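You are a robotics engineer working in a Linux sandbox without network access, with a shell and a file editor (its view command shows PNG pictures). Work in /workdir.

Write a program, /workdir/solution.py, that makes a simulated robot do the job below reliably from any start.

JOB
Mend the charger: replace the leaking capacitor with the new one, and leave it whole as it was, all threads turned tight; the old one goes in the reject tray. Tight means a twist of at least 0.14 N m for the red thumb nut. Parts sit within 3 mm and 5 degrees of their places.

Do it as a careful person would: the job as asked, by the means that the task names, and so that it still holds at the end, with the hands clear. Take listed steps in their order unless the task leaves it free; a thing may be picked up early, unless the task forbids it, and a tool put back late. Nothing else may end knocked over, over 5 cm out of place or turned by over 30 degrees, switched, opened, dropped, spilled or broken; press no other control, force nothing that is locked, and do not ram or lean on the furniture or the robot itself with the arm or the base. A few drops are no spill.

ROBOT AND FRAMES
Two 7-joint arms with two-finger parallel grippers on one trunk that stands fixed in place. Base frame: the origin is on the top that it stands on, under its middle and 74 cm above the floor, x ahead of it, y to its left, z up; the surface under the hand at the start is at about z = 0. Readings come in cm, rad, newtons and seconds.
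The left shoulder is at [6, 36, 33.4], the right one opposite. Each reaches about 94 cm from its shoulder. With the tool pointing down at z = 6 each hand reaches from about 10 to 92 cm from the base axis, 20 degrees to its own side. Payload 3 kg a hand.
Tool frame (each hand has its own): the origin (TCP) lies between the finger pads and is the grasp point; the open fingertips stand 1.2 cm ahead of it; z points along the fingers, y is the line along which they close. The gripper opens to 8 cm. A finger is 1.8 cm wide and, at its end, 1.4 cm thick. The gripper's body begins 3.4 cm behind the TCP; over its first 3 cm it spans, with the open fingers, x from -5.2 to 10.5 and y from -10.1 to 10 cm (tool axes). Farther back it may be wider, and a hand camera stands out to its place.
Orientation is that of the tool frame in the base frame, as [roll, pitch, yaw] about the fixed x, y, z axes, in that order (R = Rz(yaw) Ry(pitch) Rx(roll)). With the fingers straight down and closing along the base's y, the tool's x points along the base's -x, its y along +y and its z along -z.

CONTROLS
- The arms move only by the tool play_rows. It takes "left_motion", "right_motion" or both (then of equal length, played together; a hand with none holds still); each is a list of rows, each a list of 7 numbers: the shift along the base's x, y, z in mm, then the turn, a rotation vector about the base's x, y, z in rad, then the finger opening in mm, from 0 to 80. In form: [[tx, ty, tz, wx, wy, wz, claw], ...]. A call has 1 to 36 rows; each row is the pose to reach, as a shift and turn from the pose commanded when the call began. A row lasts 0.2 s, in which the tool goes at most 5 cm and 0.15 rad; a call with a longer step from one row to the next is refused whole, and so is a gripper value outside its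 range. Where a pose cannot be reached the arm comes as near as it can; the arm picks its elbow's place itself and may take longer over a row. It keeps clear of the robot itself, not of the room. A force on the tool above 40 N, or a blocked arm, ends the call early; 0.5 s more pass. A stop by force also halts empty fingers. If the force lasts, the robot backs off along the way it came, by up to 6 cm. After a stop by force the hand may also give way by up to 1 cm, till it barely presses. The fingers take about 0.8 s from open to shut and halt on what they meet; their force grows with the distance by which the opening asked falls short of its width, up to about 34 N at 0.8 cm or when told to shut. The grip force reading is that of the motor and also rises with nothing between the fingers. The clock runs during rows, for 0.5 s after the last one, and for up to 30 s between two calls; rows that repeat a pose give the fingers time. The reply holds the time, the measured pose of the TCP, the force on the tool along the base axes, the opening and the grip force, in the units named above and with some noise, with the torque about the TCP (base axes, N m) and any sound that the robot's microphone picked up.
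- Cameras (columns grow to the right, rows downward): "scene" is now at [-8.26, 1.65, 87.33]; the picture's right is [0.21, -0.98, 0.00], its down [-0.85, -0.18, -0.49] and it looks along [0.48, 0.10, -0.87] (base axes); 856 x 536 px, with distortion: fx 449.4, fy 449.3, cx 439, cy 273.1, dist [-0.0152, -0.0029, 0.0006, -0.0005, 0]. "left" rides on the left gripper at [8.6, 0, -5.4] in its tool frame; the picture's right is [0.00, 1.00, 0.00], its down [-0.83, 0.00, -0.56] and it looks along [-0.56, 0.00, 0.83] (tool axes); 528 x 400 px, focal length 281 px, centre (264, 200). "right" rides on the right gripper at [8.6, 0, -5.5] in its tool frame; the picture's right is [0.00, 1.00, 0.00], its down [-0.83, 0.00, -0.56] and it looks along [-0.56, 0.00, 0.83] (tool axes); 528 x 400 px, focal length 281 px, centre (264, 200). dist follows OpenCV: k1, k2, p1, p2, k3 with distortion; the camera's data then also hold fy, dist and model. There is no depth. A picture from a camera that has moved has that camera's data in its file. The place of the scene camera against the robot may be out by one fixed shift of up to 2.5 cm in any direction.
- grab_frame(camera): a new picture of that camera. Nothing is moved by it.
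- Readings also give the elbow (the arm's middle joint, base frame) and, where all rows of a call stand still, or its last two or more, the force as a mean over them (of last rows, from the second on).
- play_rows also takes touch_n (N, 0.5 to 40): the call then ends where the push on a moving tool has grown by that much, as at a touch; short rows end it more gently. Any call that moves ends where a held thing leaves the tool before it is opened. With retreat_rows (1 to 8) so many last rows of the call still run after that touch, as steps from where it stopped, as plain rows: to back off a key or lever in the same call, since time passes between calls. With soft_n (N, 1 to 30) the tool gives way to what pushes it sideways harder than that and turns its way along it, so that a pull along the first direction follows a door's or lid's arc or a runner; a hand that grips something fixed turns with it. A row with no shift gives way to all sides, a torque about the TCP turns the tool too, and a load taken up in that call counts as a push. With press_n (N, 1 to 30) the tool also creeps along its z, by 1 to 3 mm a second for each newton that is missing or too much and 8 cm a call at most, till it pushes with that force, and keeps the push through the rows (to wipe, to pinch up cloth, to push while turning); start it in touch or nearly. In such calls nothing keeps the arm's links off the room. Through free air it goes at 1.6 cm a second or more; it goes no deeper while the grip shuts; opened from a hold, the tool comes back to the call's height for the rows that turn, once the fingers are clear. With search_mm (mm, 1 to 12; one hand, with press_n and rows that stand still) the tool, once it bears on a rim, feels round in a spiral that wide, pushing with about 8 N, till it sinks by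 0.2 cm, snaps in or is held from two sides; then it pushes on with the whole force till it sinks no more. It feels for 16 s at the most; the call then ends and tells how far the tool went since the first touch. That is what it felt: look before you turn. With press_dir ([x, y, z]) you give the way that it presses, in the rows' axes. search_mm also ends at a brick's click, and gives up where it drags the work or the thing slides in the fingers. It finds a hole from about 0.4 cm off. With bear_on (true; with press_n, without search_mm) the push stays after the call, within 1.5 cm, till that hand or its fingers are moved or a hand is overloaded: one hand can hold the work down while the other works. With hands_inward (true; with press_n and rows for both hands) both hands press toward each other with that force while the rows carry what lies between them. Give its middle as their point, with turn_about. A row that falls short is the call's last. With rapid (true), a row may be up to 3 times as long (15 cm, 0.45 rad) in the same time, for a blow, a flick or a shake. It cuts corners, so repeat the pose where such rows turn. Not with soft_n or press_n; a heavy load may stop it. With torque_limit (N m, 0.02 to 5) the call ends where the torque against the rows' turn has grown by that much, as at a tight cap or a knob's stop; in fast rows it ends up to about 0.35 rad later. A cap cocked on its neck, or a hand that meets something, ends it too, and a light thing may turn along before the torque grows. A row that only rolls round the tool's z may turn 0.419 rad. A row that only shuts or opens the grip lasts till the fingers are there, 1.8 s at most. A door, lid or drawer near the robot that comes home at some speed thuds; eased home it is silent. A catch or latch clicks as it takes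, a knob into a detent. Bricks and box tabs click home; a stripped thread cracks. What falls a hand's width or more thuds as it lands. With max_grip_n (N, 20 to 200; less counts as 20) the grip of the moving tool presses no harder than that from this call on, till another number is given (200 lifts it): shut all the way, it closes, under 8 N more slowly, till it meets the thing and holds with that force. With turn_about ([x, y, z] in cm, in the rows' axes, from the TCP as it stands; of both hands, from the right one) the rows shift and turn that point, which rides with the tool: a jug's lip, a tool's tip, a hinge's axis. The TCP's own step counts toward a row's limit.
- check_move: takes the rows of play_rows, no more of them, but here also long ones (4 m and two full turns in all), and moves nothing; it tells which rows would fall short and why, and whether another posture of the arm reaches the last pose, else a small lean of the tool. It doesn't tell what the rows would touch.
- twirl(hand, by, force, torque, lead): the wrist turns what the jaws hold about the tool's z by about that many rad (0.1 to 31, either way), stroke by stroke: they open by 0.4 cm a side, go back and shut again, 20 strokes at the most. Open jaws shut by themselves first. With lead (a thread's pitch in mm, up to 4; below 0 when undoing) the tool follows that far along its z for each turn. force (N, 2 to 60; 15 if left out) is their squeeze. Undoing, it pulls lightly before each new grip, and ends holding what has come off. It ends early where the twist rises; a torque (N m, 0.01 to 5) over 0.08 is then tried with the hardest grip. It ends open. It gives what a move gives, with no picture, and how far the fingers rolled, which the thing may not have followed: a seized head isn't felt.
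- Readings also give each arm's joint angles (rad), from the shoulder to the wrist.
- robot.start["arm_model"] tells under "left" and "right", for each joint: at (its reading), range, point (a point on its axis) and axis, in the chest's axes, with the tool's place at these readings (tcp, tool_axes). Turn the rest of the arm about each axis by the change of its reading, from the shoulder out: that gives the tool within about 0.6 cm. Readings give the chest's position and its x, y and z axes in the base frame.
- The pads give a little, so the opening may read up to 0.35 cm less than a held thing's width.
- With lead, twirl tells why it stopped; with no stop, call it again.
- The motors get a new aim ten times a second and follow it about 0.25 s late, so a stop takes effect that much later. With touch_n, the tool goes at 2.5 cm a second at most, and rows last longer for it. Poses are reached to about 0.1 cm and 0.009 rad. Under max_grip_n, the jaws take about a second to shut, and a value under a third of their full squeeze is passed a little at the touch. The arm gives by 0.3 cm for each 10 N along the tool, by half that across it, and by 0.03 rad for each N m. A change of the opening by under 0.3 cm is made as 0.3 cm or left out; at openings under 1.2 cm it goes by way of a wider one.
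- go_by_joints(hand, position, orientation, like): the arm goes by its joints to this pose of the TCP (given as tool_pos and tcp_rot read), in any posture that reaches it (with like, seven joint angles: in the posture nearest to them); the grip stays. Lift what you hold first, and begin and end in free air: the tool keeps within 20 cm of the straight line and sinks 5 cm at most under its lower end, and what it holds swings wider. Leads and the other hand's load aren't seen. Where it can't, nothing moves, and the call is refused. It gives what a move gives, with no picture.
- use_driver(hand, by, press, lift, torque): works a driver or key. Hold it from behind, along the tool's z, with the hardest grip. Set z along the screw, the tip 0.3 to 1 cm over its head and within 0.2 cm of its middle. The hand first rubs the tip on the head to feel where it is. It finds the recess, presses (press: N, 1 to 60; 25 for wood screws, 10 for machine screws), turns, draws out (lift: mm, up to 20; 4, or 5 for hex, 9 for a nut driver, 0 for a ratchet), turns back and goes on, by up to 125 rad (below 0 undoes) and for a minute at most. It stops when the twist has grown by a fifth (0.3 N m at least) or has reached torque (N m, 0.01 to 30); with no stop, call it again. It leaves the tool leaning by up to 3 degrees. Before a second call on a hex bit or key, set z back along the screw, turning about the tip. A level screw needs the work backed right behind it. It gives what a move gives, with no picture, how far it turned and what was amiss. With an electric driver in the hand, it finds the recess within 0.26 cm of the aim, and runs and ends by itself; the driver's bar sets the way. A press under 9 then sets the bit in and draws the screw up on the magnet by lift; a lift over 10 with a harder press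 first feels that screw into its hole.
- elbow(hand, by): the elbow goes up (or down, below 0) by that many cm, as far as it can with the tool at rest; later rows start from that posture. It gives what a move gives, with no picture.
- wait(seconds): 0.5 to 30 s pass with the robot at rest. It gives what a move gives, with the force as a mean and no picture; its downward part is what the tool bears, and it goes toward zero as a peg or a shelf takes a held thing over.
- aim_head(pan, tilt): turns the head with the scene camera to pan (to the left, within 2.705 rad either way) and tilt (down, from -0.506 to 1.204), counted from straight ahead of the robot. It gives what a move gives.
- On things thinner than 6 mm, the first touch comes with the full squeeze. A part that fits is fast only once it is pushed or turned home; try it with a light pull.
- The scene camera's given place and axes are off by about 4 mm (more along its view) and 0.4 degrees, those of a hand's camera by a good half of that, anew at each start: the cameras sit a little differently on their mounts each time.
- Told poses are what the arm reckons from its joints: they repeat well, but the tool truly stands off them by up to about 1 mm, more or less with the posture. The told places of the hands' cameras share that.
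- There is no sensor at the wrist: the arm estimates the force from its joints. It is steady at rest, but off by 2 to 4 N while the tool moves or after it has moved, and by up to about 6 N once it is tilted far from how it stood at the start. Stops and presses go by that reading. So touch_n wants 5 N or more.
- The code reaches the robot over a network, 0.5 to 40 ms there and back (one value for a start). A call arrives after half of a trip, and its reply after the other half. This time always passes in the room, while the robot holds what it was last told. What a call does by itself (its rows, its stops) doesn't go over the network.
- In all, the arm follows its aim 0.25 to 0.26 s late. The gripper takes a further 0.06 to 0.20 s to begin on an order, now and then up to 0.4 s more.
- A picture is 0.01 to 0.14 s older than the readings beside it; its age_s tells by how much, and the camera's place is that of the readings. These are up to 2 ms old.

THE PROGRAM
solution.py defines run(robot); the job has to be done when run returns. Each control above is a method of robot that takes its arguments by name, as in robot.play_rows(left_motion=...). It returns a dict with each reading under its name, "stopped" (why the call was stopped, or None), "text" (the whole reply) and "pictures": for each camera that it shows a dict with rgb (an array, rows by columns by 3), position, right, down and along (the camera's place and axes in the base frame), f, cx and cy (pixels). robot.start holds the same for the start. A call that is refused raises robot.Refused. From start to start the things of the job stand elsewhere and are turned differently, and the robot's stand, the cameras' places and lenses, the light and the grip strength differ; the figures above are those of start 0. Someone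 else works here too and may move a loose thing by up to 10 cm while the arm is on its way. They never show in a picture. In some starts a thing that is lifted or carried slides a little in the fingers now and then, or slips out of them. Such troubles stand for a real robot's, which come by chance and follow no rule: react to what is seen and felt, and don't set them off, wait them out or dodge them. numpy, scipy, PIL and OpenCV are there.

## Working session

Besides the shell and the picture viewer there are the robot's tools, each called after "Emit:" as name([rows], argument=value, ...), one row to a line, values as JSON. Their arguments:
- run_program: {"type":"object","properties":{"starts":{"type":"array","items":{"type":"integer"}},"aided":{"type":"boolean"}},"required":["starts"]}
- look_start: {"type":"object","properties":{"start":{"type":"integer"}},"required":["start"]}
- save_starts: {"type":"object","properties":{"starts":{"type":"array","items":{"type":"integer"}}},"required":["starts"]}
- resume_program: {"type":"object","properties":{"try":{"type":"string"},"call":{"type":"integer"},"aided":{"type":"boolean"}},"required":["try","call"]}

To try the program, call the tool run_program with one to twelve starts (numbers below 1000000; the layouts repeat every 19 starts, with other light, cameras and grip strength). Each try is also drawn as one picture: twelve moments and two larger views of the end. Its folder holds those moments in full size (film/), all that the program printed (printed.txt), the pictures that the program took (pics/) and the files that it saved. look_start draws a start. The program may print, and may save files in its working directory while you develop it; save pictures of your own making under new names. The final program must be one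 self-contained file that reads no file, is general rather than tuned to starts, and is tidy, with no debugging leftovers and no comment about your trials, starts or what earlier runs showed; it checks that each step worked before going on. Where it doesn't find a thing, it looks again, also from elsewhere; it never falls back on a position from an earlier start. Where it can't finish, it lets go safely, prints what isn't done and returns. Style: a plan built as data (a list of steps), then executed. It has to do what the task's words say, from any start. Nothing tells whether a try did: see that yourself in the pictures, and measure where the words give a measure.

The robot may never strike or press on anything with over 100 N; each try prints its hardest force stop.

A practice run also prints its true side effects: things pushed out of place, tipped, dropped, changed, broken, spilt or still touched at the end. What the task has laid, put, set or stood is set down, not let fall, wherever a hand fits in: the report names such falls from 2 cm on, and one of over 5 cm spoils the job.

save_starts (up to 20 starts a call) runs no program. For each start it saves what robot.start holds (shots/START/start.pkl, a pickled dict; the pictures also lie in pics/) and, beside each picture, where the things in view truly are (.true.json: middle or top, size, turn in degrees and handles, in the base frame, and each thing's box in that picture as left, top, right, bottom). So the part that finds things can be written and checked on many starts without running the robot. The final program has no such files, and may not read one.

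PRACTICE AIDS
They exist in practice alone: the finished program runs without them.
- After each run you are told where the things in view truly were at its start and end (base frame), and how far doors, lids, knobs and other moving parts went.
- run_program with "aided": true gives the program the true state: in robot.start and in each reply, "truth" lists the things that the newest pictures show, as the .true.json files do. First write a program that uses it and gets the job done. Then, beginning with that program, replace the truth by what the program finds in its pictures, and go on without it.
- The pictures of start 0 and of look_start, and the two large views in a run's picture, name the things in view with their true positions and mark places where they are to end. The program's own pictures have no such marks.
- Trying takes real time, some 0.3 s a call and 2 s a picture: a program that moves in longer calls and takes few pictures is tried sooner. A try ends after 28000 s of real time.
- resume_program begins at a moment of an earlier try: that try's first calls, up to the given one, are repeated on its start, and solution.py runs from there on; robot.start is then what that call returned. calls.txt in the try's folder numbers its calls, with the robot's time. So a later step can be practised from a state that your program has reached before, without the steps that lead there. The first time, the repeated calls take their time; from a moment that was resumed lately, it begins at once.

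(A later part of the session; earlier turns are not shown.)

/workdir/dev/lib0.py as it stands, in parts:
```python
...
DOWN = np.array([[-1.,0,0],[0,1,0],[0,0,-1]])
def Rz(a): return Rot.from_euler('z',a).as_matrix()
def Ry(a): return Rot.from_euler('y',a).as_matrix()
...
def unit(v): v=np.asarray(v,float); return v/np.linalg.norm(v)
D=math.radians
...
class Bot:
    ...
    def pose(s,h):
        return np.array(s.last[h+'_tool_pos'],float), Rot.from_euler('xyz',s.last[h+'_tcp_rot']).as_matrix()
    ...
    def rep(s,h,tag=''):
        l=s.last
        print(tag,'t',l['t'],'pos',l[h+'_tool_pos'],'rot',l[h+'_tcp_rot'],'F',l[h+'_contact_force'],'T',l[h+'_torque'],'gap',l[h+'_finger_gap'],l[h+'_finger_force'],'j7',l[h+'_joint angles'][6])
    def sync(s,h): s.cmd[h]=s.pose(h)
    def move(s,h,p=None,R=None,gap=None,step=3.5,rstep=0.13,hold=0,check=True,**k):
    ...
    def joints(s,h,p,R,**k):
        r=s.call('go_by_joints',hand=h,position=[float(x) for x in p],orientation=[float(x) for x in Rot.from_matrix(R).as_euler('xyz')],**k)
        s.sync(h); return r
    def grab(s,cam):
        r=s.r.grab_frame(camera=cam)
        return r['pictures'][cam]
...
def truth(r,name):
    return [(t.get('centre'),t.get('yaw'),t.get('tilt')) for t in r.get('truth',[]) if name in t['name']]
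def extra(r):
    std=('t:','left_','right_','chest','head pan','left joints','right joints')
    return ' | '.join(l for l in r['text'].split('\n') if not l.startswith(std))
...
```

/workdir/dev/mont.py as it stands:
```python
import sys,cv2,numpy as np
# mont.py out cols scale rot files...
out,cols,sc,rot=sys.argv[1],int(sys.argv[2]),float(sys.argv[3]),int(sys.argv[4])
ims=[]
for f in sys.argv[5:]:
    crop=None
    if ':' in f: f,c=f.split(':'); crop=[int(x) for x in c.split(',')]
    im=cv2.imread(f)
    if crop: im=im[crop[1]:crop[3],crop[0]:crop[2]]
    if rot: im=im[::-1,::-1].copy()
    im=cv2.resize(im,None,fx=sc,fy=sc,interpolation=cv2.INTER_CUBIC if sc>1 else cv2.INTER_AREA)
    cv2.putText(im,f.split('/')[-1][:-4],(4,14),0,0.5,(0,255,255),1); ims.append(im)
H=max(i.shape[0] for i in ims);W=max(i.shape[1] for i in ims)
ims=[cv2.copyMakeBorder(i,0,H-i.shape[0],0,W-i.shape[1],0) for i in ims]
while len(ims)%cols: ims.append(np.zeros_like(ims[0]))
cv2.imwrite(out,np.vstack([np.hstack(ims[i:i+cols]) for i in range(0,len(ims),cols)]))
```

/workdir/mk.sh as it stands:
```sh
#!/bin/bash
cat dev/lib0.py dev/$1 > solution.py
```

Emit:
resume_program(try="runs/014_start0", call=144, aided=true)

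```text
start 0: the program ran to its end; ended at 510 s after 45 calls; force stops 1, the hardest at 40 N; side effects: none; picture: runs/015_start0/film.png
truly, at the start (base frame, cm): regulator board middle [32.8, 15.0, 7.9], turned -90.0 degrees; slotted guard middle [32.8, 15.0, 9.5], turned -90.0 degrees; new capacitor middle [24.1, 18.1, 1.5], turned 151.0 degrees; red thumb nut middle [32.8, 20.8, 10.9], turned -90.0 degrees; red thumb nut middle [32.8, 9.2, 10.9], turned -90.0 degrees; leaking capacitor middle [32.8, 15.0, 4.2], turned -90.0 degrees; reject tray top [38.5, -1.2, 0.4], turned 97.0 degrees; charger leaflet middle [56.7, 16.7, 13.3], turned -89.0 degrees; reject tray middle [38.5, -1.2, 1.4], turned -83.0 degrees; charger middle [36.0, 15.0, 5.6], turned -90.0 degrees; red plug middle [36.3, -26.2, 0.7], turned -20.0 degrees; yellow plug middle [32.6, -23.4, 0.7], turned -20.0 degrees; capacitor holder middle [25.1, 0.4, 0.6], turned -119.0 degrees; black plug middle [28.7, -24.2, 0.7], turned -20.0 degrees
truly, at the end (base frame, cm): regulator board middle [38.1, 33.1, 1.3], turned -90.0 degrees; slotted guard middle [16.0, 12.0, 0.8], turned -90.0 degrees; new capacitor middle [24.1, 18.1, 1.5], turned 151.0 degrees; leaking capacitor middle [39.5, -1.6, 1.9], turned 23.0 degrees; charger middle [36.0, 15.0, 5.6], turned -90.0 degrees; charger leaflet middle [56.7, 16.7, 13.3], turned -89.0 degrees; brass thumb nut middle [36.4, 58.5, 75.5], turned -90.0 degrees; brass thumb nut middle [36.4, 64.0, 75.5], turned -90.0 degrees; cooler fan middle [43.9, 57.8, 75.6], turned -90.0 degrees; brass thumb nut middle [36.4, 70.0, 75.5], turned -90.0 degrees; square heat sink middle [43.9, 67.0, 75.9], turned -90.0 degrees; brass thumb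 nut middle [36.4, 75.5, 75.5], turned -90.0 degrees; processor middle [43.9, 75.5, 76.3], turned -90.0 degrees; blue memory module middle [50.4, 71.8, 76.7], turned -90.0 degrees; red cache module middle [55.9, 61.5, 76.9], turned -90.0 degrees; green memory module middle [54.1, 71.8, 76.7], turned -90.0 degrees
up [-1.606, 0.01, 2.534, 2.566, -0.016, 0.586, -0.627]
STOP stopped in row 7 (right hand): the force on the tool changed by as muc
 t 461.6 pos [38.48, -1.22, 4.64] rot [3.14, 0.433, -1.451] F [-2.0, -0.4, 0.6] T [0.05, -0.17, -0.15] gap 2.88 33.7 j7 -2.26
    [('leak', [([39.5, -1.6, 1.9], 23.0, 90)])]
back [-1.173, -0.461, 2.224, 2.091, 0.506, 0.826, -0.829]
up [1.143, 0.284, -0.056, 2.115, 0.024, 0.742, -0.503]
130 [1.038, 0.284, 0.051, 2.115, -0.024, 0.742, -1.162]
170 [0.932, 0.288, 0.159, 2.115, -0.073, 0.74, -1.831]
200 [0.899, 0.288, 0.192, 2.119, -0.087, 0.738, -2.342]
230 [0.817, 0.293, 0.278, 2.117, -0.122, 0.74, -2.841]
200 [0.873, 0.291, 0.22, 2.115, -0.096, 0.742, -2.33]
130 [1.044, 0.284, 0.044, 2.115, -0.014, 0.742, -1.161]
60 [1.211, 0.286, -0.127, 2.112, 0.059, 0.745, 0.005]
10 [1.302, 0.291, -0.22, 2.112, 0.094, 0.75, 0.857]
-20 [1.356, 0.295, -0.276, 2.112, 0.122, 0.749, 1.361]
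-40 [1.44, 0.304, -0.363, 2.112, 0.164, 0.75, 1.684]
10 [1.302, 0.291, -0.218, 2.112, 0.094, 0.749, 0.848]
90 [1.133, 0.284, -0.045, 2.114, 0.012, 0.745, -0.496]
```

```bash
cd /workdir; R=$(ls -d runs/* | tail -1); tail -1 $R/calls.txt; cp $R/pics/*scene.png /tmp/sc.png;  python3 dev/mont.py /tmp/m.png 3 1.1 1 $(ls $R/pics/*right.png | tail -6); python3 dev/mont.py /tmp/m2.png 1 .7 0 /tmp/sc.png
```

```text
189 510.4 s play_rows
```

View /tmp/m.png

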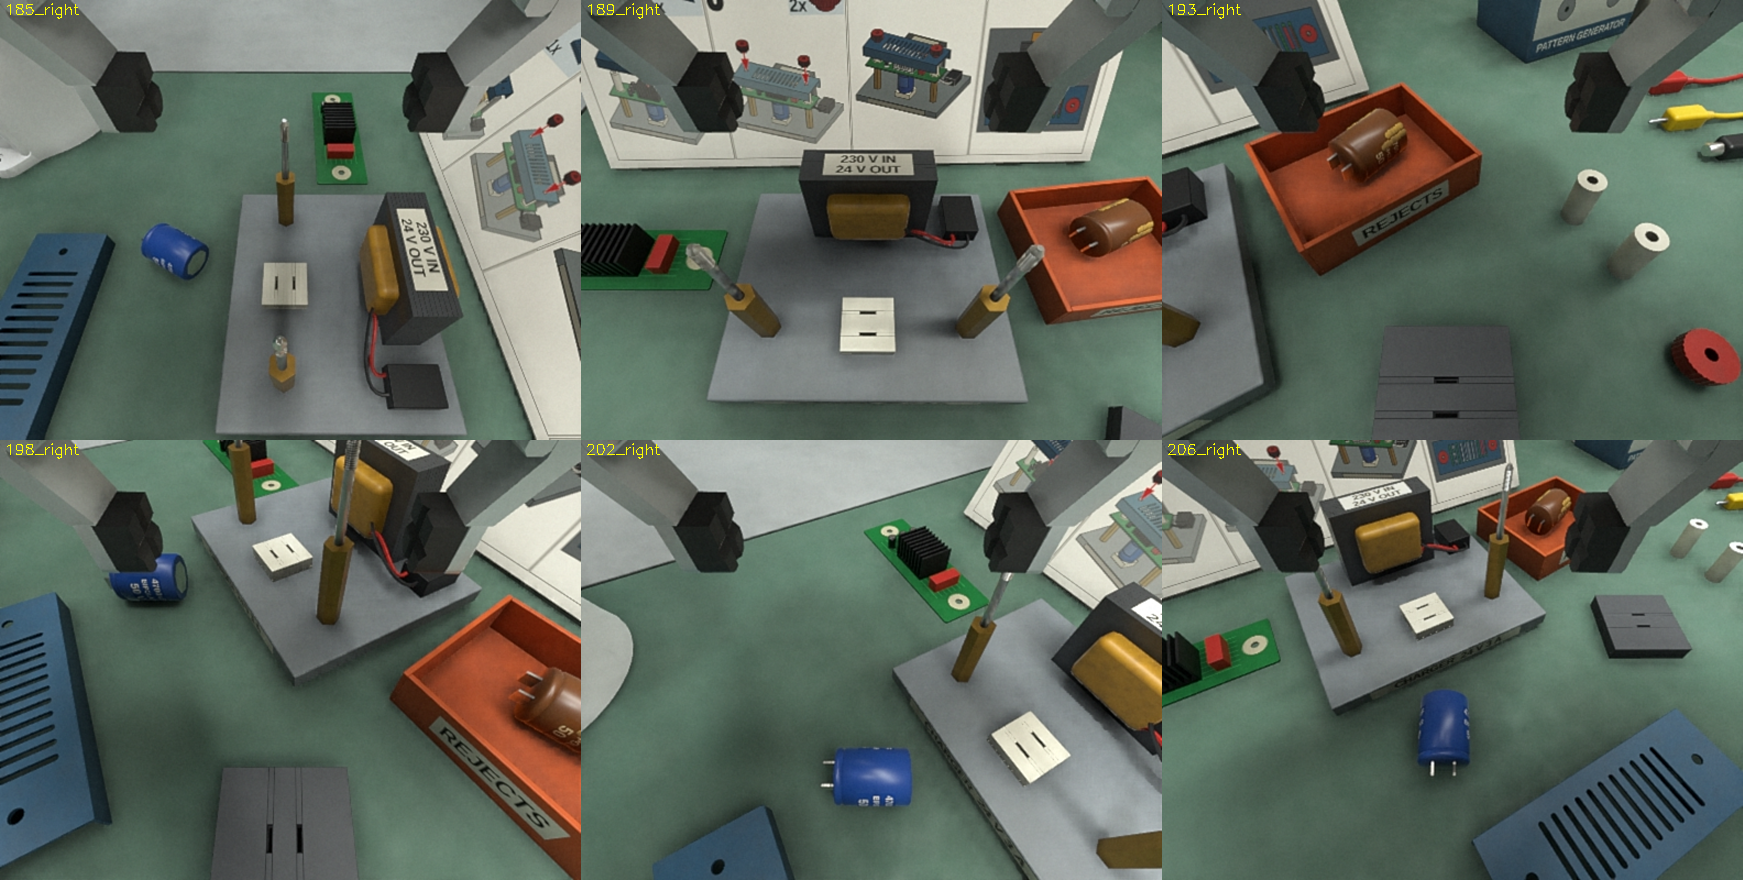

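View /tmp/m2.png

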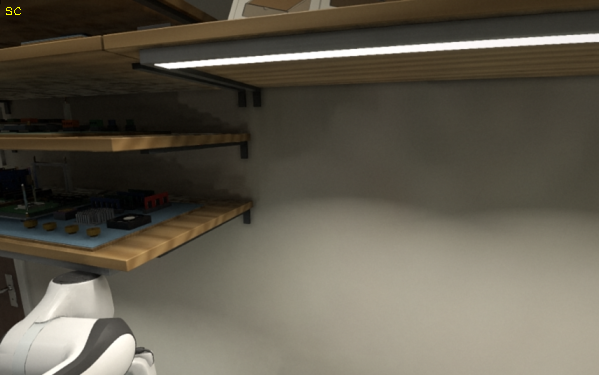

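```bash
cd /workdir
cat >> dev/lib0.py <<'E'
from scipy.optimize import least_squares
class Kin:
    def __init__(s,start,h):
        m=start['arm_model'][h]; s.h=h; s.o=np.array(start['chest position']); s.at=np.array(m['at']); s.rng=np.array(m['range'])
        s.pt=np.array(m['point'])+s.o; s.ax=np.array(m['axis']); s.tcp=np.array(m['tcp'])+s.o; s.R0=np.array(m['tool_axes']).T
        s.out=1 if h=='left' else -1
    def fk(s,q):
        R=np.eye(3); t=np.zeros(3); P=[]
        for Rj,p in zip(Rot.from_rotvec(s.ax*(q-s.at)[:,None]).as_matrix(),s.pt):
            P.append(R@p+t); t=t+R@(p-Rj@p); R=R@Rj
        return R@s.tcp+t,R@s.R0,np.array(P)
    def swivel(s,P):
        u=unit(P[5]-P[1]); side=unit(np.cross([0,0,1],u)); e=P[3]-P[1]
        return s.out*math.atan2(e@side,e@np.cross(u,side))
    def ik(s,p,R,sw,q0=None):
        def res(q):
            a,b,P=s.fk(q); return np.r_[a-p,20*Rot.from_matrix(b@R.T).as_rotvec(),5*(s.swivel(P)-sw)]
        az=math.atan2(p[1]-s.pt[0,1],p[0]-s.pt[0,0])*s.ax[0,2]
        best=None
        for q in ([q0] if q0 is not None else [[az-.9,.5,1,2,0,1,j] for j in(-.8,-2.6,1)]):
            r=least_squares(res,np.clip(q,s.rng[:,0]+.05,s.rng[:,1]-.05),bounds=(s.rng[:,0]+.03,s.rng[:,1]-.03),max_nfev=60)
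            if best is None or r.cost<best.cost: best=r
            if r.cost<1e-4: break
        return best.x,best.cost
E
cat > /tmp/k.py <<'E'
exec(open('dev/lib0.py').read())
import pickle
st=pickle.load(open('shots/0/start.pkl','rb'))
KL,KR=Kin(st,'left'),Kin(st,'right')
for K in(KL,KR):
    a,b,P=K.fk(np.array(st[K.h+'_joint angles'])); print(a,P[3],K.swivel(P))
t=time.time()
for p in ([32.8,15,18],[22.8,25.8,11.7],[32.8,30.8,11.7],[16,-10,2],[25,-10,2],[35,-10,17],[38,0,17]):
    print(p,*KR.ik(np.array(p),Rz(D(90))@DOWN,D(25)))
print(time.time()-t)
for sw in (0,25,50):
  for p in ([32,0,22],[36,0,25]):
    print('R',sw,*KR.ik(np.array(p),Rz(D(90))@Ry(D(-45))@DOWN,D(sw)))
    print('L',sw,*KL.ik(np.array(p),Rz(D(-90))@Ry(D(-45))@DOWN,D(sw)))
print((Rz(D(90))@Ry(D(-45))@DOWN))
for sw in (0,25,50):
  for p in ([22,72,25],[30,62,22],[36,52,22]):
    q,c=KL.ik(np.array(p),Rz(D(50))@DOWN,D(sw)); print('park',sw,p,q,c,KL.fk(q)[2][3])
E
python3 /tmp/k.py
```

```text
[49.277 36.867 38.597] [ 1.75  36.082 65.777] 0.006512467609017407
[47.923 -7.226 37.107] [  8.786 -33.673  65.851] -0.013201456716314874
[32.8, 15, 18] [ 0.121  0.518  1.013  2.084 -0.59   0.856 -0.089] 1.1879027380681728e-27
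[22.8, 25.8, 11.7] [ 0.665  0.708  0.706  1.833 -0.609  0.83   0.109] 3.653380082456145e-28
[32.8, 30.8, 11.7] [ 0.751  0.883  0.578  1.446 -0.536  0.974 -0.104] 9.71536275548097e-27
[16, -10, 2] [-0.128  0.519  0.904  2.836 -1.651  0.402  0.793] 3.2488013858521385e-20
[25, -10, 2] [-0.284  0.544  0.873  2.74  -1.498  0.409  0.432] 5.5926034117218945e-28
[35, -10, 17] [ 1.896 -0.454 -1.269  2.71  -0.703  0.705 -0.338] 2.030358102766134e-24
[38, 0, 17] [-0.566  0.442  1.381  2.417 -0.662  0.752 -0.258] 7.604497966402941e-28
0.13887858390808105
R 0 [ 0.925 -0.208  0.001  2.713  1.651  0.441 -2.148] 4.163223191158134e-22
L 0 [ 0.926 -0.209 -0.     2.714  1.651  0.44  -2.148] 2.2175682471369395e-22
R 0 [ 0.827 -0.216  0.     2.65   1.438  0.504 -1.996] 3.1465487360258794e-22
L 0 [ 0.828 -0.217 -0.     2.651  1.438  0.503 -1.996] 3.472494073274801e-22
R 25 [ 2.077 -0.481 -1.105  2.718  1.45   0.043 -2.13 ] 2.7171921317031483e-25
L 25 [ 2.077 -0.481 -1.104  2.719  1.45   0.043 -2.129] 3.4885824427172737e-25
R 25 [ 1.928 -0.488 -1.072  2.719  0.944  0.129 -1.702] 3.4913869515306163e-26
L 25 [ 1.927 -0.489 -1.071  2.719  0.943  0.129 -1.701] 5.107897671963191e-28
R 50 [ 2.37  -0.873 -1.323  2.596  1.741 -0.355 -2.606] 9.608419391849113e-28
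L 50 [ 2.37  -0.874 -1.322  2.596  1.742 -0.356 -2.606] 1.2855367502308952e-22
R 50 [ 2.078 -0.873 -1.574  2.703 -1.048  0.167 -0.211] 9.701546732909056e-28
L 50 [ 2.078 -0.873 -1.573  2.703 -1.046  0.167 -0.212] 1.5875893598615766e-27
[[-0.    -1.     0.   ]
 [-0.707  0.     0.707]
 [-0.707  0.    -0.707]]
park 0 [22, 72, 25] [-1.153 -0.35  -0.     2.672 -0.     0.819 -0.28 ] 4.5484878045602244e-27 [ 4.762 33.177 65.911]
park 0 [30, 62, 22] [-0.826 -0.419 -0.     2.824 -0.     0.736  0.047] 1.0895972494519064e-26 [ 2.41  32.084 65.622]
park 0 [36, 52, 22] [-0.491 -0.469 -0.     2.865 -0.     0.746  0.382] 2.3232195769883345e-23 [-0.094 32.729 65.315]
park 25 [22, 72, 25] [-0.279 -0.533 -0.887  2.647 -0.518  0.92   0.113] 1.5984543402523655e-28 [-6.866 38.946 63.266]
park 25 [30, 62, 22] [-0.07  -0.577 -0.825  2.795 -0.564  0.846  0.463] 4.0038516693613224e-28 [-6.924 41.151 62.939]
park 25 [36, 52, 22] [ 0.2   -0.61  -0.768  2.837 -0.557  0.853  0.792] 2.6466882559354116e-28 [-5.841 44.236 62.693]
park 50 [22, 72, 25] [ 0.061 -0.89  -1.177  2.601 -0.892  1.175  0.393] 1.7037744753447953e-28 [-16.056  44.978  55.738]
park 50 [30, 62, 22] [ 0.275 -0.92  -1.161  2.747 -0.947  1.119  0.744] 7.425349773186959e-23 [-14.226  49.561  55.148]
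park 50 [36, 52, 22] [ 0.555 -0.938 -1.122  2.788 -0.938  1.122  1.075] 8.362794993962707e-28 [-9.929 54.622 54.974]
```

```bash
cd /workdir; cat > dev/e5.py <<'E'
def run(robot):
    b=Bot(robot); L,Rr='left','right'
    KL,KR=Kin(robot.start,L),Kin(robot.start,Rr)
    def J(h,t=''):
        q=b.last[h+'_joint angles']; print(t,h,q,'sw %.0f'%math.degrees((KL if h==L else KR).swivel((KL if h==L else KR).fk(np.array(q))[2])))
    p=np.array([42,-22,28.]); R=Rz(D(60))@DOWN
    b.move(Rr,[42,-12,30]); q,c=KR.ik(p,R,D(25)); b.joints(Rr,p,R,like=[float(x) for x in q]); print(q); J(Rr)
    c=np.array([25,-8.4,1.5]); u=np.array([math.cos(D(135)),math.sin(D(135)),0]); R=Rz(D(-45))@DOWN
    g=c+u*0.85+[0,0,0.2]
    b.move(L,[42,30,28]); b.move(L,g+[0,0,16],R,gap=50); b.grab(L); b.move(L,g,hold=2); b.grab(L); b.move(L,gap=0); b.rep(L); b.move(L,g+[0,0,18]); b.grab(L); J(L)
    H=np.array([40,0,28.]); RL=Rz(D(-90))@Ry(D(-45))@DOWN; RR=Rz(D(90))@Ry(D(-45))@DOWN
    b.move(L,H,RL,hold=2); J(L); b.grab(L)
    G=H+RL[:,2]*0.2-RL[:,0]*2.6
    b.move(Rr,G-RR[:,2]*10,RR,gap=45); J(Rr); b.grab(Rr)
    b.move(Rr,G-RR[:,2]*4); b.grab(Rr)
    b.move(Rr,G,step=.5,check=False,hold=2); print(extra(b.last)); print(b.pose(Rr)[0]-G); b.sync(Rr); b.grab(Rr); b.grab(L)
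    b.move(Rr,gap=0); b.rep(Rr); b.rep(L)
    b.move(L,gap=50); b.move(L,H-RL[:,2]*1.5+RL[:,0]*1,step=1); b.grab(L); print(truth(robot.grab_frame(camera=Rr),'new'))
    b.move(L,H-RL[:,2]*2+RL[:,0]*5,step=1); b.grab(L)
    b.move(L,[36,30,26],Rz(D(-30))@DOWN); J(L)
    b.move(L,[28,60,22],Rz(D(30))@DOWN); J(L)
    b.move(Rr,[30,0,20],Rz(D(90))@DOWN); J(Rr); print(truth(robot.grab_frame(camera=Rr),'new'))
    b.move(Rr,[24,15,14]);  b.move(Rr,[24,15,10]); b.move(Rr,[31,15,10],touch_n=25,step=.3); b.rep(Rr); b.move(Rr,[24,15,10]); print(truth(robot.grab_frame(camera=Rr),'charger'))
E
./mk.sh e5.py
```

```text
(no output)
```

Emit:
run_program(starts=[2], aided=true)

```text
start 2: the program ran to its end; ended at 46 s after 35 calls; force stops 0; side effects: new capacitor is still touched; picture: runs/016_start2/film.png
truly, at the start (base frame, cm): regulator board middle [32.8, 15.0, 7.9], turned -90.0 degrees; slotted guard middle [32.8, 15.0, 9.5], turned -90.0 degrees; new capacitor middle [25.0, -8.4, 1.5], turned 135.0 degrees; red thumb nut middle [32.8, 20.8, 10.9], turned -90.0 degrees; red thumb nut middle [32.8, 9.2, 10.9], turned -90.0 degrees; leaking capacitor middle [32.8, 15.0, 4.2], turned -90.0 degrees; reject tray top [41.8, -3.3, 0.4], turned 97.0 degrees; charger middle [36.0, 15.0, 5.6], turned -90.0 degrees; charger leaflet middle [59.4, 10.4, 13.3], turned -90.0 degrees; wiring chart middle [64.9, -48.0, 13.3], turned -90.0 degrees; reject tray middle [41.8, -3.3, 1.4], turned -83.0 degrees; red plug middle [36.3, -26.2, 0.7], turned -20.0 degrees
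truly, at the end (base frame, cm): regulator board middle [33.2, 15.2, 7.9], turned -91.0 degrees; slotted guard middle [33.2, 15.2, 9.5], turned -91.0 degrees; new capacitor middle [24.1, 14.8, 8.3], turned 94.0 degrees; leaking capacitor middle [33.2, 15.2, 4.2], turned -91.0 degrees; capacitor holder middle [19.2, 8.4, 0.6], turned -92.0 degrees; charger middle [36.4, 15.1, 5.6], turned -91.0 degrees; reject tray middle [41.8, -3.3, 1.4], turned -83.0 degrees; charger leaflet middle [59.4, 10.4, 13.3], turned -90.0 degrees; yellow plug middle [32.6, -23.4, 0.7], turned -20.0 degrees; black plug middle [28.7, -24.2, 0.7], turned -20.0 degrees; white plug middle [25.0, -25.4, 0.7], turned -20.0 degrees; red plug middle [36.3, -26.2, 0.7], turned -20.0 degrees
[ 1.145 -0.581 -0.759  2.634 -0.464  1.004 -0.31 ]
 right [1.154, -0.586, -0.768, 2.635, -0.478, 1.005, -0.3] sw 25
 t 11.7 pos [24.4, -7.76, 1.73] rot [-3.14, 0.001, 2.353] F [0.4, -1.0, 0.4] T [0.18, 0.03, 0.04] gap 2.84 39.1 j7 0.784
 left [0.522, -0.005, 0.651, 2.464, 0.007, 0.681, 0.379] sw -0
 left [0.651, -0.202, 0.08, 2.56, 1.281, 0.599, -1.881] sw -1
 right [1.529, -0.967, -1.023, 2.705, -0.257, 0.578, -0.824] sw 51

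[-0.03   0.01   0.073]
 t 24.5 pos [39.96, -1.97, 29.76] rot [3.133, 0.784, -1.574] F [-0.3, -0.4, -0.2] T [0.17, 0.02, 0.07] gap 2.92 39.3 j7 -0.831
 t 24.5 pos [40.0, 0.01, 28.03] rot [-3.135, 0.785, 1.574] F [-1.7, -2.2, -1.4] T [0.15, -0.08, 0.12] gap 2.84 39.3 j7 -1.881
[([39.9, -0.9, 28.5], 94.0, 45)]
 left [-0.068, -0.721, 0.286, 2.901, 0.234, 0.956, -0.508] sw -13
 left [-0.829, -0.524, -0.002, 2.906, 0.002, 0.759, -0.307] sw 0
 right [1.845, -0.19, -0.885, 2.597, -0.237, 0.681, -0.419] sw 9
[([30.0, -0.2, 18.3], 94.0, 0)]
STOP stopped in row 18 (right hand): the force on the tool changed by as mu
 t 44.5 pos [27.57, 15.11, 10.01] rot [3.141, 0.002, -1.564] F [-4.0, 3.0, 0.4] T [-0.07, -0.19, -0.05] gap 2.92 38.8 j7 -0.75
[([36.4, 15.1, 5.6], -91.0, 0), ([59.4, 10.4, 13.3], -90.0, 0)]
```

```bash
cd /workdir; R=$(ls -d runs/* | tail -1); tail -1 $R/calls.txt;  python3 dev/mont.py /tmp/m.png 4 0.9 1 $(ls $R/pics/*.png | tail -n +4 | head -12)
```

```text
35 45.5 s grab_frame
```

View /tmp/m.png

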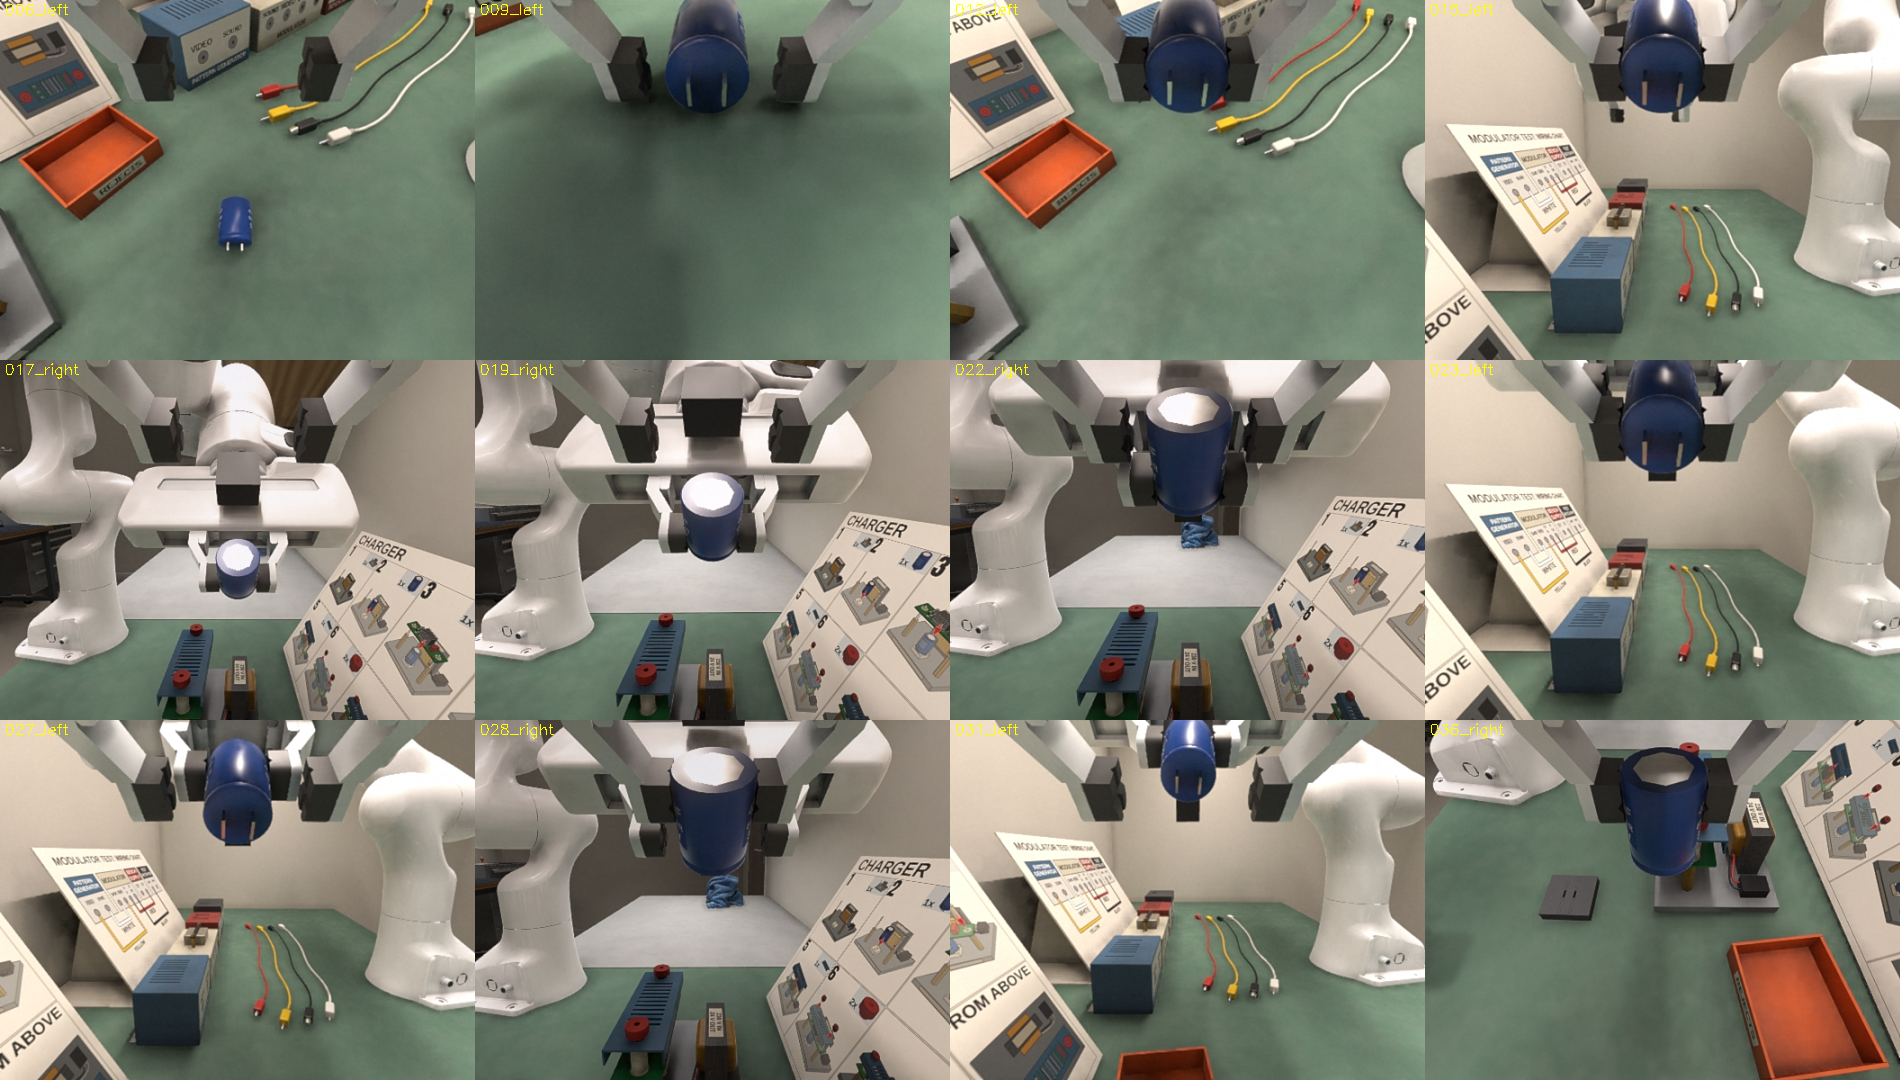

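```bash
cd /workdir
mkdir -p src; cat > src/a_head.py <<'E'
"""Mend the charger: swap the leaking capacitor for the new one and close it up again.

The right hand does the work. The left hand takes the new capacitor off the bench and passes
it over end first, so that the right hand holds it upright. Everything is found with the hand
cameras, by fitting the outlines of the parts to the pictures.

Lengths are in cm and angles in rad. A pose is a 4 x 4 matrix in the base frame.
"""
import itertools
import math
from collections import namedtuple

import cv2
import numpy as np
from scipy.ndimage import distance_transform_edt, map_coordinates
from scipy.optimize import least_squares
from scipy.spatial.transform import Rotation


class Trouble(Exception):
    """Something did not work; the step may be tried again."""


# ---------------------------------------------------------------- poses

deg = math.radians
FLIP = np.diag([-1.0, 1.0, -1.0, 1.0])


def shift(x=0.0, y=0.0, z=0.0):
    pose = np.eye(4)
    pose[:3, 3] = x, y, z
    return pose


def turn(x=0.0, y=0.0, z=0.0):
    """The turn by a rotation vector."""
    pose = np.eye(4)
    pose[:3, :3] = Rotation.from_rotvec([x, y, z]).as_matrix()
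    return pose


def nudge(step):
    """The pose of a shift (first three numbers) and a turn (last three)."""
    return shift(*step[:3]) @ turn(*step[3:])


def inverse(pose):
    return np.linalg.inv(pose)


def place_of(pose):
    return pose[:3, 3].copy()


def turn_of(pose):
    return Rotation.from_matrix(pose[:3, :3]).as_rotvec()


def yaw_of(pose):
    return math.atan2(pose[1, 0], pose[0, 0])


def carry(pose, points):
    return np.asarray(points, float) @ pose[:3, :3].T + pose[:3, 3]


def level(x, y, z, yaw):
    return shift(x, y, z) @ turn(z=yaw)


def at_height(pose, z):
    return shift(z=z - pose[2, 3]) @ pose


def apart(a, b):
    """Distance and angle between two poses."""
    return np.linalg.norm(a[:3, 3] - b[:3, 3]), np.linalg.norm(turn_of(a @ inverse(b)))


def unit(vector):
    return vector / np.maximum(np.linalg.norm(vector, axis=-1, keepdims=True), 1e-9)


def wrap(angle, period=2 * math.pi):
    return (angle + period / 2) % period - period / 2
E
cat > src/b_arm.py <<'E'


# ---------------------------------------------------------------- arms

class Linkage:
    """An arm's joints, from the model that the robot gives."""

    def __init__(self, start, side):
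        model, chest = start["arm_model"][side], np.array(start["chest position"])
        self.rest = np.array(model["at"])
        self.limits = np.array(model["range"])
        self.points = np.array(model["point"]) + chest
        self.axes = np.array(model["axis"])
        self.tool = shift(*(np.array(model["tcp"]) + chest))
        self.tool[:3, :3] = np.array(model["tool_axes"]).T
        self.shoulder = self.points[0]
        self.outward = math.copysign(1.0, self.shoulder[1])

    def forward(self, joints):
        """The tool's pose, and how far the elbow is swung outward from upright."""
        pose, points = np.eye(4), []
        turns = Rotation.from_rotvec(self.axes * (joints - self.rest)[:, None]).as_matrix()
        for rotation, point in zip(turns, self.points):
            points.append(carry(pose, point))
            link = shift(*(point - rotation @ point))
            link[:3, :3] = rotation
            pose = pose @ link
        to_wrist, to_elbow = unit(points[5] - self.shoulder), points[3] - self.shoulder
        left = unit(np.cross([0, 0, 1], to_wrist))
        swing = math.atan2(to_elbow @ left, to_elbow @ np.cross(to_wrist, left))
        return pose @ self.tool, self.outward * swing

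    def bearing(self, pose):
        """The first joint's angle that points the arm at the wrist of this tool pose."""
        wrist = carry(pose, [0, 0, -21]) - self.shoulder
        return -self.outward * math.atan2(wrist[1], wrist[0])

    def solve(self, pose, swing, seed):
        """Joints near the seed for a tool pose and an elbow swing, or None."""
        def misfit(joints):
            tool, swung = self.forward(joints)
            return np.r_[place_of(tool) - place_of(pose), 20 * turn_of(tool @ inverse(pose)),
                         5 * (swung - swing)]
        low, high = self.limits[:, 0] + 0.05, self.limits[:, 1] - 0.05
        found = least_squares(misfit, np.clip(seed, low + 0.01, high - 0.01), bounds=(low, high),
                              max_nfev=40)
        return found.x if found.cost < 0.01 else None


class Station:
    """The robot and its newest readings."""

    def __init__(self, robot):
        self.robot, self.readings = robot, robot.start

    def call(self, control, **arguments):
        try:
            reply = getattr(self.robot, control)(**arguments)
        except self.robot.Refused as refusal:
            raise Trouble(f"{control} was refused: {refusal}") from refusal
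        self.readings = {**self.readings, **reply}
        return reply


class Arm:
    """One arm with its gripper and its camera."""

    ROLL_MIDDLE = -0.78     # the middle of the last joint's range
    SWING = deg(25)         # an elbow swung outward keeps clear of the trunk and the other arm

    def __init__(self, station, side):
        self.station, self.side = station, side
        self.linkage = Linkage(station.robot.start, side)
        self.opening = min(8.0, self.gap)
        self.mount = np.zeros(6)    # how the camera truly sits against its told place

    def read(self, name):
        return np.array(self.station.readings[f"{self.side}_{name}"], float)

    @property
    def pose(self):
        pose = shift(*self.read("tool_pos"))
        pose[:3, :3] = Rotation.from_euler("xyz", self.read("tcp_rot")).as_matrix()
        return pose

    @property
    def gap(self):
        return float(self.read("finger_gap"))

    @property
    def roll(self):
        """The last joint's angle from its middle, counted about the tool's z."""
        return -self.linkage.outward * (self.read("joint angles")[6] - self.ROLL_MIDDLE)

    def look(self):
        picture = self.station.call("grab_frame", camera=self.side)["pictures"][self.side]
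        return View(picture, self)

    def path(self, goals, stride):
        """Rows from the present pose through the goals, rolling the way the wrist has room."""
        origin = start = self.pose
        roll, rows = self.roll, []
        for goal in goals:
            axis = np.cross(start[:3, 2], goal[:3, 2])
            lean = math.atan2(np.linalg.norm(axis), start[:3, 2] @ goal[:3, 2])
            leaning = unit(axis) * lean
            twist = yaw_of(inverse(turn(*leaning) @ start) @ goal)
            roll -= self.linkage.outward * (self.linkage.bearing(goal) - self.linkage.bearing(start))
            if abs(roll + twist) > math.pi:
                twist -= math.copysign(2 * math.pi, roll + twist)
            roll += twist
            way = place_of(goal) - place_of(start)
            count = math.ceil(max(np.linalg.norm(way) / stride, (lean + abs(twist)) / 0.14, 1))
            for part in np.r_[np.arange(1, count + 1) / count, 1.0]:
                pose = turn(*(leaning * part)) @ start @ turn(z=twist * part)
                pose[:3, 3] = place_of(start) + way * part
                rows.append(pose)
            start = goal
        return origin, rows

    def row(self, origin, pose):
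        step = 10 * (place_of(pose) - place_of(origin))
        return [float(v) for v in (*step, *turn_of(pose @ inverse(origin)), 10 * self.opening)]

    def play(self, rows, **options):
        return self.station.call("play_rows", **{f"{self.side}_motion": rows}, **options)

    def move(self, *goals, stride=3.5, touch=None):
        """Go through the goals in straight lines. With touch, tell whether something was met."""
        origin, poses = self.path(goals, stride)
        options = {"touch_n": touch} if touch else {}
        for first in range(0, len(poses), 36):
            batch = poses[first:first + 36]
            reply = self.play([self.row(origin, pose) for pose in batch], **options)
            if reply["stopped"] and touch:
                return True
            if reply["stopped"]:
                raise Trouble(f"the {self.side} hand was stopped: {reply['stopped']}")
            if "out of reach" in reply["text"] and apart(self.pose, batch[-1])[0] > 0.5:
                raise Trouble(f"the {self.side} hand cannot reach {place_of(batch[-1]).round()}")
            origin = batch[-1]
        return False

    def settle(self, goal, within=0.02):
        """Take up what the joints' friction has left of a move."""
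        for _ in range(4):
            distance, angle = apart(self.pose, goal)
            if distance < within and angle < within / 8:
                return
            self.move(goal)

    def can_reach(self, *goals):
        origin, poses = self.path(goals, 3.5)
        picked = np.linspace(0, len(poses) - 1, min(len(poses), 24)).round().astype(int)
        rows = [self.row(origin, poses[i]) for i in picked]
        reply = self.station.call("check_move", **{f"{self.side}_motion": rows})
        return "fall short" not in reply["text"]

    def grip(self, opening):
        """Set the opening and tell the gap that results."""
        self.opening = opening
        self.play([self.row(np.eye(4), np.eye(4))] * 2)
        return self.gap

    def swing_elbow(self, swing=SWING, leaning_back=False):
        """Bring the elbow to its outward place, in free air."""
        joints, pose = self.read("joint angles"), self.pose
        if abs(self.linkage.forward(joints)[1] - swing) < deg(10) and (joints[1] < 0) == leaning_back:
            return
        side = -1 if leaning_back else 1
        seed = np.r_[self.linkage.bearing(pose) - side, 0.5 * side, side, joints[3:]]
        like = self.linkage.solve(pose, swing, seed)
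        if like is not None:
            self.station.call("go_by_joints", hand=self.side, like=like.tolist(),
                              position=self.read("tool_pos").tolist(),
                              orientation=self.read("tcp_rot").tolist())
E
cat > src/c_view.py <<'E'


class View:
    def __init__(self, picture, arm):
        pass
E
cat > dev/hook.py <<'E'

# ---- dev hook
import pickle as _pk, time as _time
np.set_printoptions(precision=3, suppress=True, linewidth=170)
_N=[0]
_look=Arm.look
def _dev_look(self, tag=''):
    import sys
    rep=self.station.call("grab_frame", camera=self.side); pic=rep["pictures"][self.side]
    _N[0]+=1
    d=dict(pic={k:v for k,v in pic.items() if k!='rgb'},side=self.side,pose=self.pose,gap=self.gap,mount=self.mount.copy(),truth=rep.get('truth'),t=self.station.readings['t'],tag=tag or sys._getframe(1).f_code.co_name,png=cv2.imencode('.png',pic['rgb'])[1])
    _pk.dump(d,open('v%03d.pkl'%_N[0],'wb'))
    return View(pic,self)
Arm.look=_dev_look
E
cat > dev/d1.py <<'E'
def run(robot):
    st=Station(robot); L,R=Arm(st,'left'),Arm(st,'right')
    J=lambda a,t='':print(t,a.side,a.read('joint angles'),'sw %.0f'%math.degrees(a.linkage.forward(a.read('joint angles'))[1]),st.readings['t'])
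    nuts=[t['centre'] for t in robot.start['truth'] if t['name']=='red thumb nut']; c=np.mean(nuts,0)
    L.move(level(38,40,32,0)@FLIP,level(30,62,24,deg(45))@FLIP); L.swing_elbow(leaning_back=True); J(L)
    R.move(level(36,-2,32,deg(90))@FLIP); R.swing_elbow(); J(R)
    def cam(x,y,z,yaw,tilt): return level(x,y,z,deg(yaw))@turn(y=deg(tilt))@FLIP@shift(-8.6,0,5.45)
    for s in [(26,-6,40,90,25),(30,17,35,90,5),(38,12,35,180,10)]:
        R.move(cam(*s)); R.look('survey'); J(R)
    for yaw,back,z in((225,5,21.5),(180,3,25),(135,7,21.5),(90,9,22),(45,4,26),(5,5,21.5)):
        g=level(c[0],c[1],z,deg(yaw))@shift(-back)@FLIP@shift(-8.6,0,5.45)
        R.move(g); R.look('calib')
    J(R)
    for g in (level(c[0],c[1]-5.8,16,deg(90))@FLIP,level(c[0],c[1]-5.8,13,deg(90))@FLIP):
        R.move(g); e=[place_of(R.pose)-place_of(g)]
        for i in range(3): R.move(g); e.append(place_of(R.pose)-place_of(g))
        print(*e,apart(R.pose,g))
E
cat > build.sh <<'E'
#!/bin/bash
# build.sh -> clean solution; build.sh x.py ... -> with dev hook and extra files
cd /workdir
if [ $# = 0 ]; then cat src/*.py > solution.py; else (cat src/*.py dev/hook.py; for f in "$@"; do cat dev/$f; done) > solution.py; fi
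python3 -m py_compile solution.py
E
chmod +x build.sh; ./build.sh d1.py; python3 - <<'E'
import pickle
for s in range(19):
    d=pickle.load(open(f'shots/{s}/start.pkl','rb')); print(s,d['left_tool_pos'],d['right_tool_pos'],d['left_tcp_rot'],d['right_tcp_rot'],d['chest position'],d['pictures']['right']['f'],d['pictures']['right']['cx'],d['pictures']['right']['rgb'].shape)
E
```

```text
0 [49.31, 36.89, 38.65] [47.97, -7.19, 37.16] [-3.141, 0.0, -3.141] [3.142, 0.002, -3.14] [0.01, -0.01, 33.39] 281.2 264.0 (400, 528, 3)
1 [33.9, 42.34, 32.62] [48.51, -1.52, 31.44] [3.141, 0.0, 3.14] [-3.141, 0.0, -3.14] [-0.0, 0.01, 33.4] 281.2 264.0 (400, 528, 3)
2 [44.45, 34.06, 34.26] [60.35, -17.15, 36.54] [3.141, 0.0, -3.14] [-3.142, 0.001, -3.142] [0.01, -0.01, 33.4] 281.2 264.0 (400, 528, 3)
3 [49.27, 45.66, 31.78] [58.54, -1.14, 29.52] [-3.142, 0.0, -3.14] [-3.141, 0.0, -3.14] [-0.01, 0.01, 33.41] 281.2 264.0 (400, 528, 3)
4 [44.91, 50.02, 36.09] [54.15, 0.33, 34.37] [3.14, 0.002, -3.141] [3.141, 0.0, -3.142] [-0.02, 0.01, 33.42] 281.2 264.0 (400, 528, 3)
5 [45.64, 32.64, 37.25] [54.68, -12.09, 31.88] [3.141, 0.002, -3.14] [-3.141, 0.0, 3.142] [0.0, -0.01, 33.41] 281.2 264.0 (400, 528, 3)
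6 [45.63, 46.69, 33.15] [48.53, 0.19, 29.67] [-3.142, -0.002, -3.14] [3.141, 0.002, -3.141] [0.0, -0.0, 33.38] 281.2 264.0 (400, 528, 3)
7 [39.63, 40.17, 39.17] [55.48, -7.69, 30.42] [3.142, 0.002, -3.14] [-3.142, 0.0, -3.14] [-0.01, -0.02, 33.4] 281.2 264.0 (400, 528, 3)
8 [41.51, 48.51, 39.44] [48.3, 4.61, 37.84] [-3.141, 0.0, -3.142] [3.141, 0.0, -3.141] [0.0, 0.03, 33.41] 281.2 264.0 (400, 528, 3)
9 [42.17, 47.97, 39.48] [48.44, 2.46, 35.89] [-3.142, -0.002, -3.138] [-3.141, 0.0, 3.141] [0.01, 0.0, 33.39] 281.2 264.0 (400, 528, 3)
10 [52.38, 46.43, 40.23] [61.31, 2.44, 34.07] [-3.141, 0.002, -3.14] [-3.141, 0.0, -3.141] [0.0, 0.01, 33.4] 281.2 264.0 (400, 528, 3)
11 [46.17, 33.85, 35.63] [63.84, -4.36, 33.02] [-3.142, 0.0, 3.141] [3.141, 0.0, 3.142] [0.01, -0.01, 33.4] 281.2 264.0 (400, 528, 3)
12 [43.26, 51.32, 33.65] [62.23, 2.2, 34.03] [3.14, 0.002, 3.138] [-3.141, 0.0, 3.141] [-0.02, 0.01, 33.39] 281.2 264.0 (400, 528, 3)
13 [41.12, 43.28, 36.1] [47.97, 7.26, 39.51] [3.142, -0.001, -3.138] [3.142, 0.0, 3.142] [-0.01, -0.01, 33.39] 281.2 264.0 (400, 528, 3)
14 [47.87, 28.91, 32.13] [48.4, -3.68, 38.51] [-3.141, 0.002, -3.141] [3.141, 0.002, -3.14] [-0.01, 0.01, 33.4] 281.2 264.0 (400, 528, 3)
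15 [48.45, 42.54, 39.69] [60.41, -0.6, 36.41] [3.141, 0.002, 3.142] [3.141, 0.0, 3.141] [0.0, 0.0, 33.4] 281.2 264.0 (400, 528, 3)
16 [33.32, 40.62, 31.91] [51.39, 3.14, 30.53] [3.142, 0.0, 3.142] [3.141, 0.0, -3.14] [-0.0, 0.02, 33.41] 281.2 264.0 (400, 528, 3)
17 [53.17, 36.63, 33.2] [57.34, -12.64, 33.46] [3.141, 0.0, 3.142] [3.141, 0.0, -3.142] [0.0, -0.01, 33.41] 281.2 264.0 (400, 528, 3)
18 [47.17, 36.51, 30.81] [48.26, -4.81, 39.17] [3.142, 0.0, -3.14] [-3.142, 0.0, 3.141] [-0.0, 0.01, 33.4] 281.2 264.0 (400, 528, 3)
```

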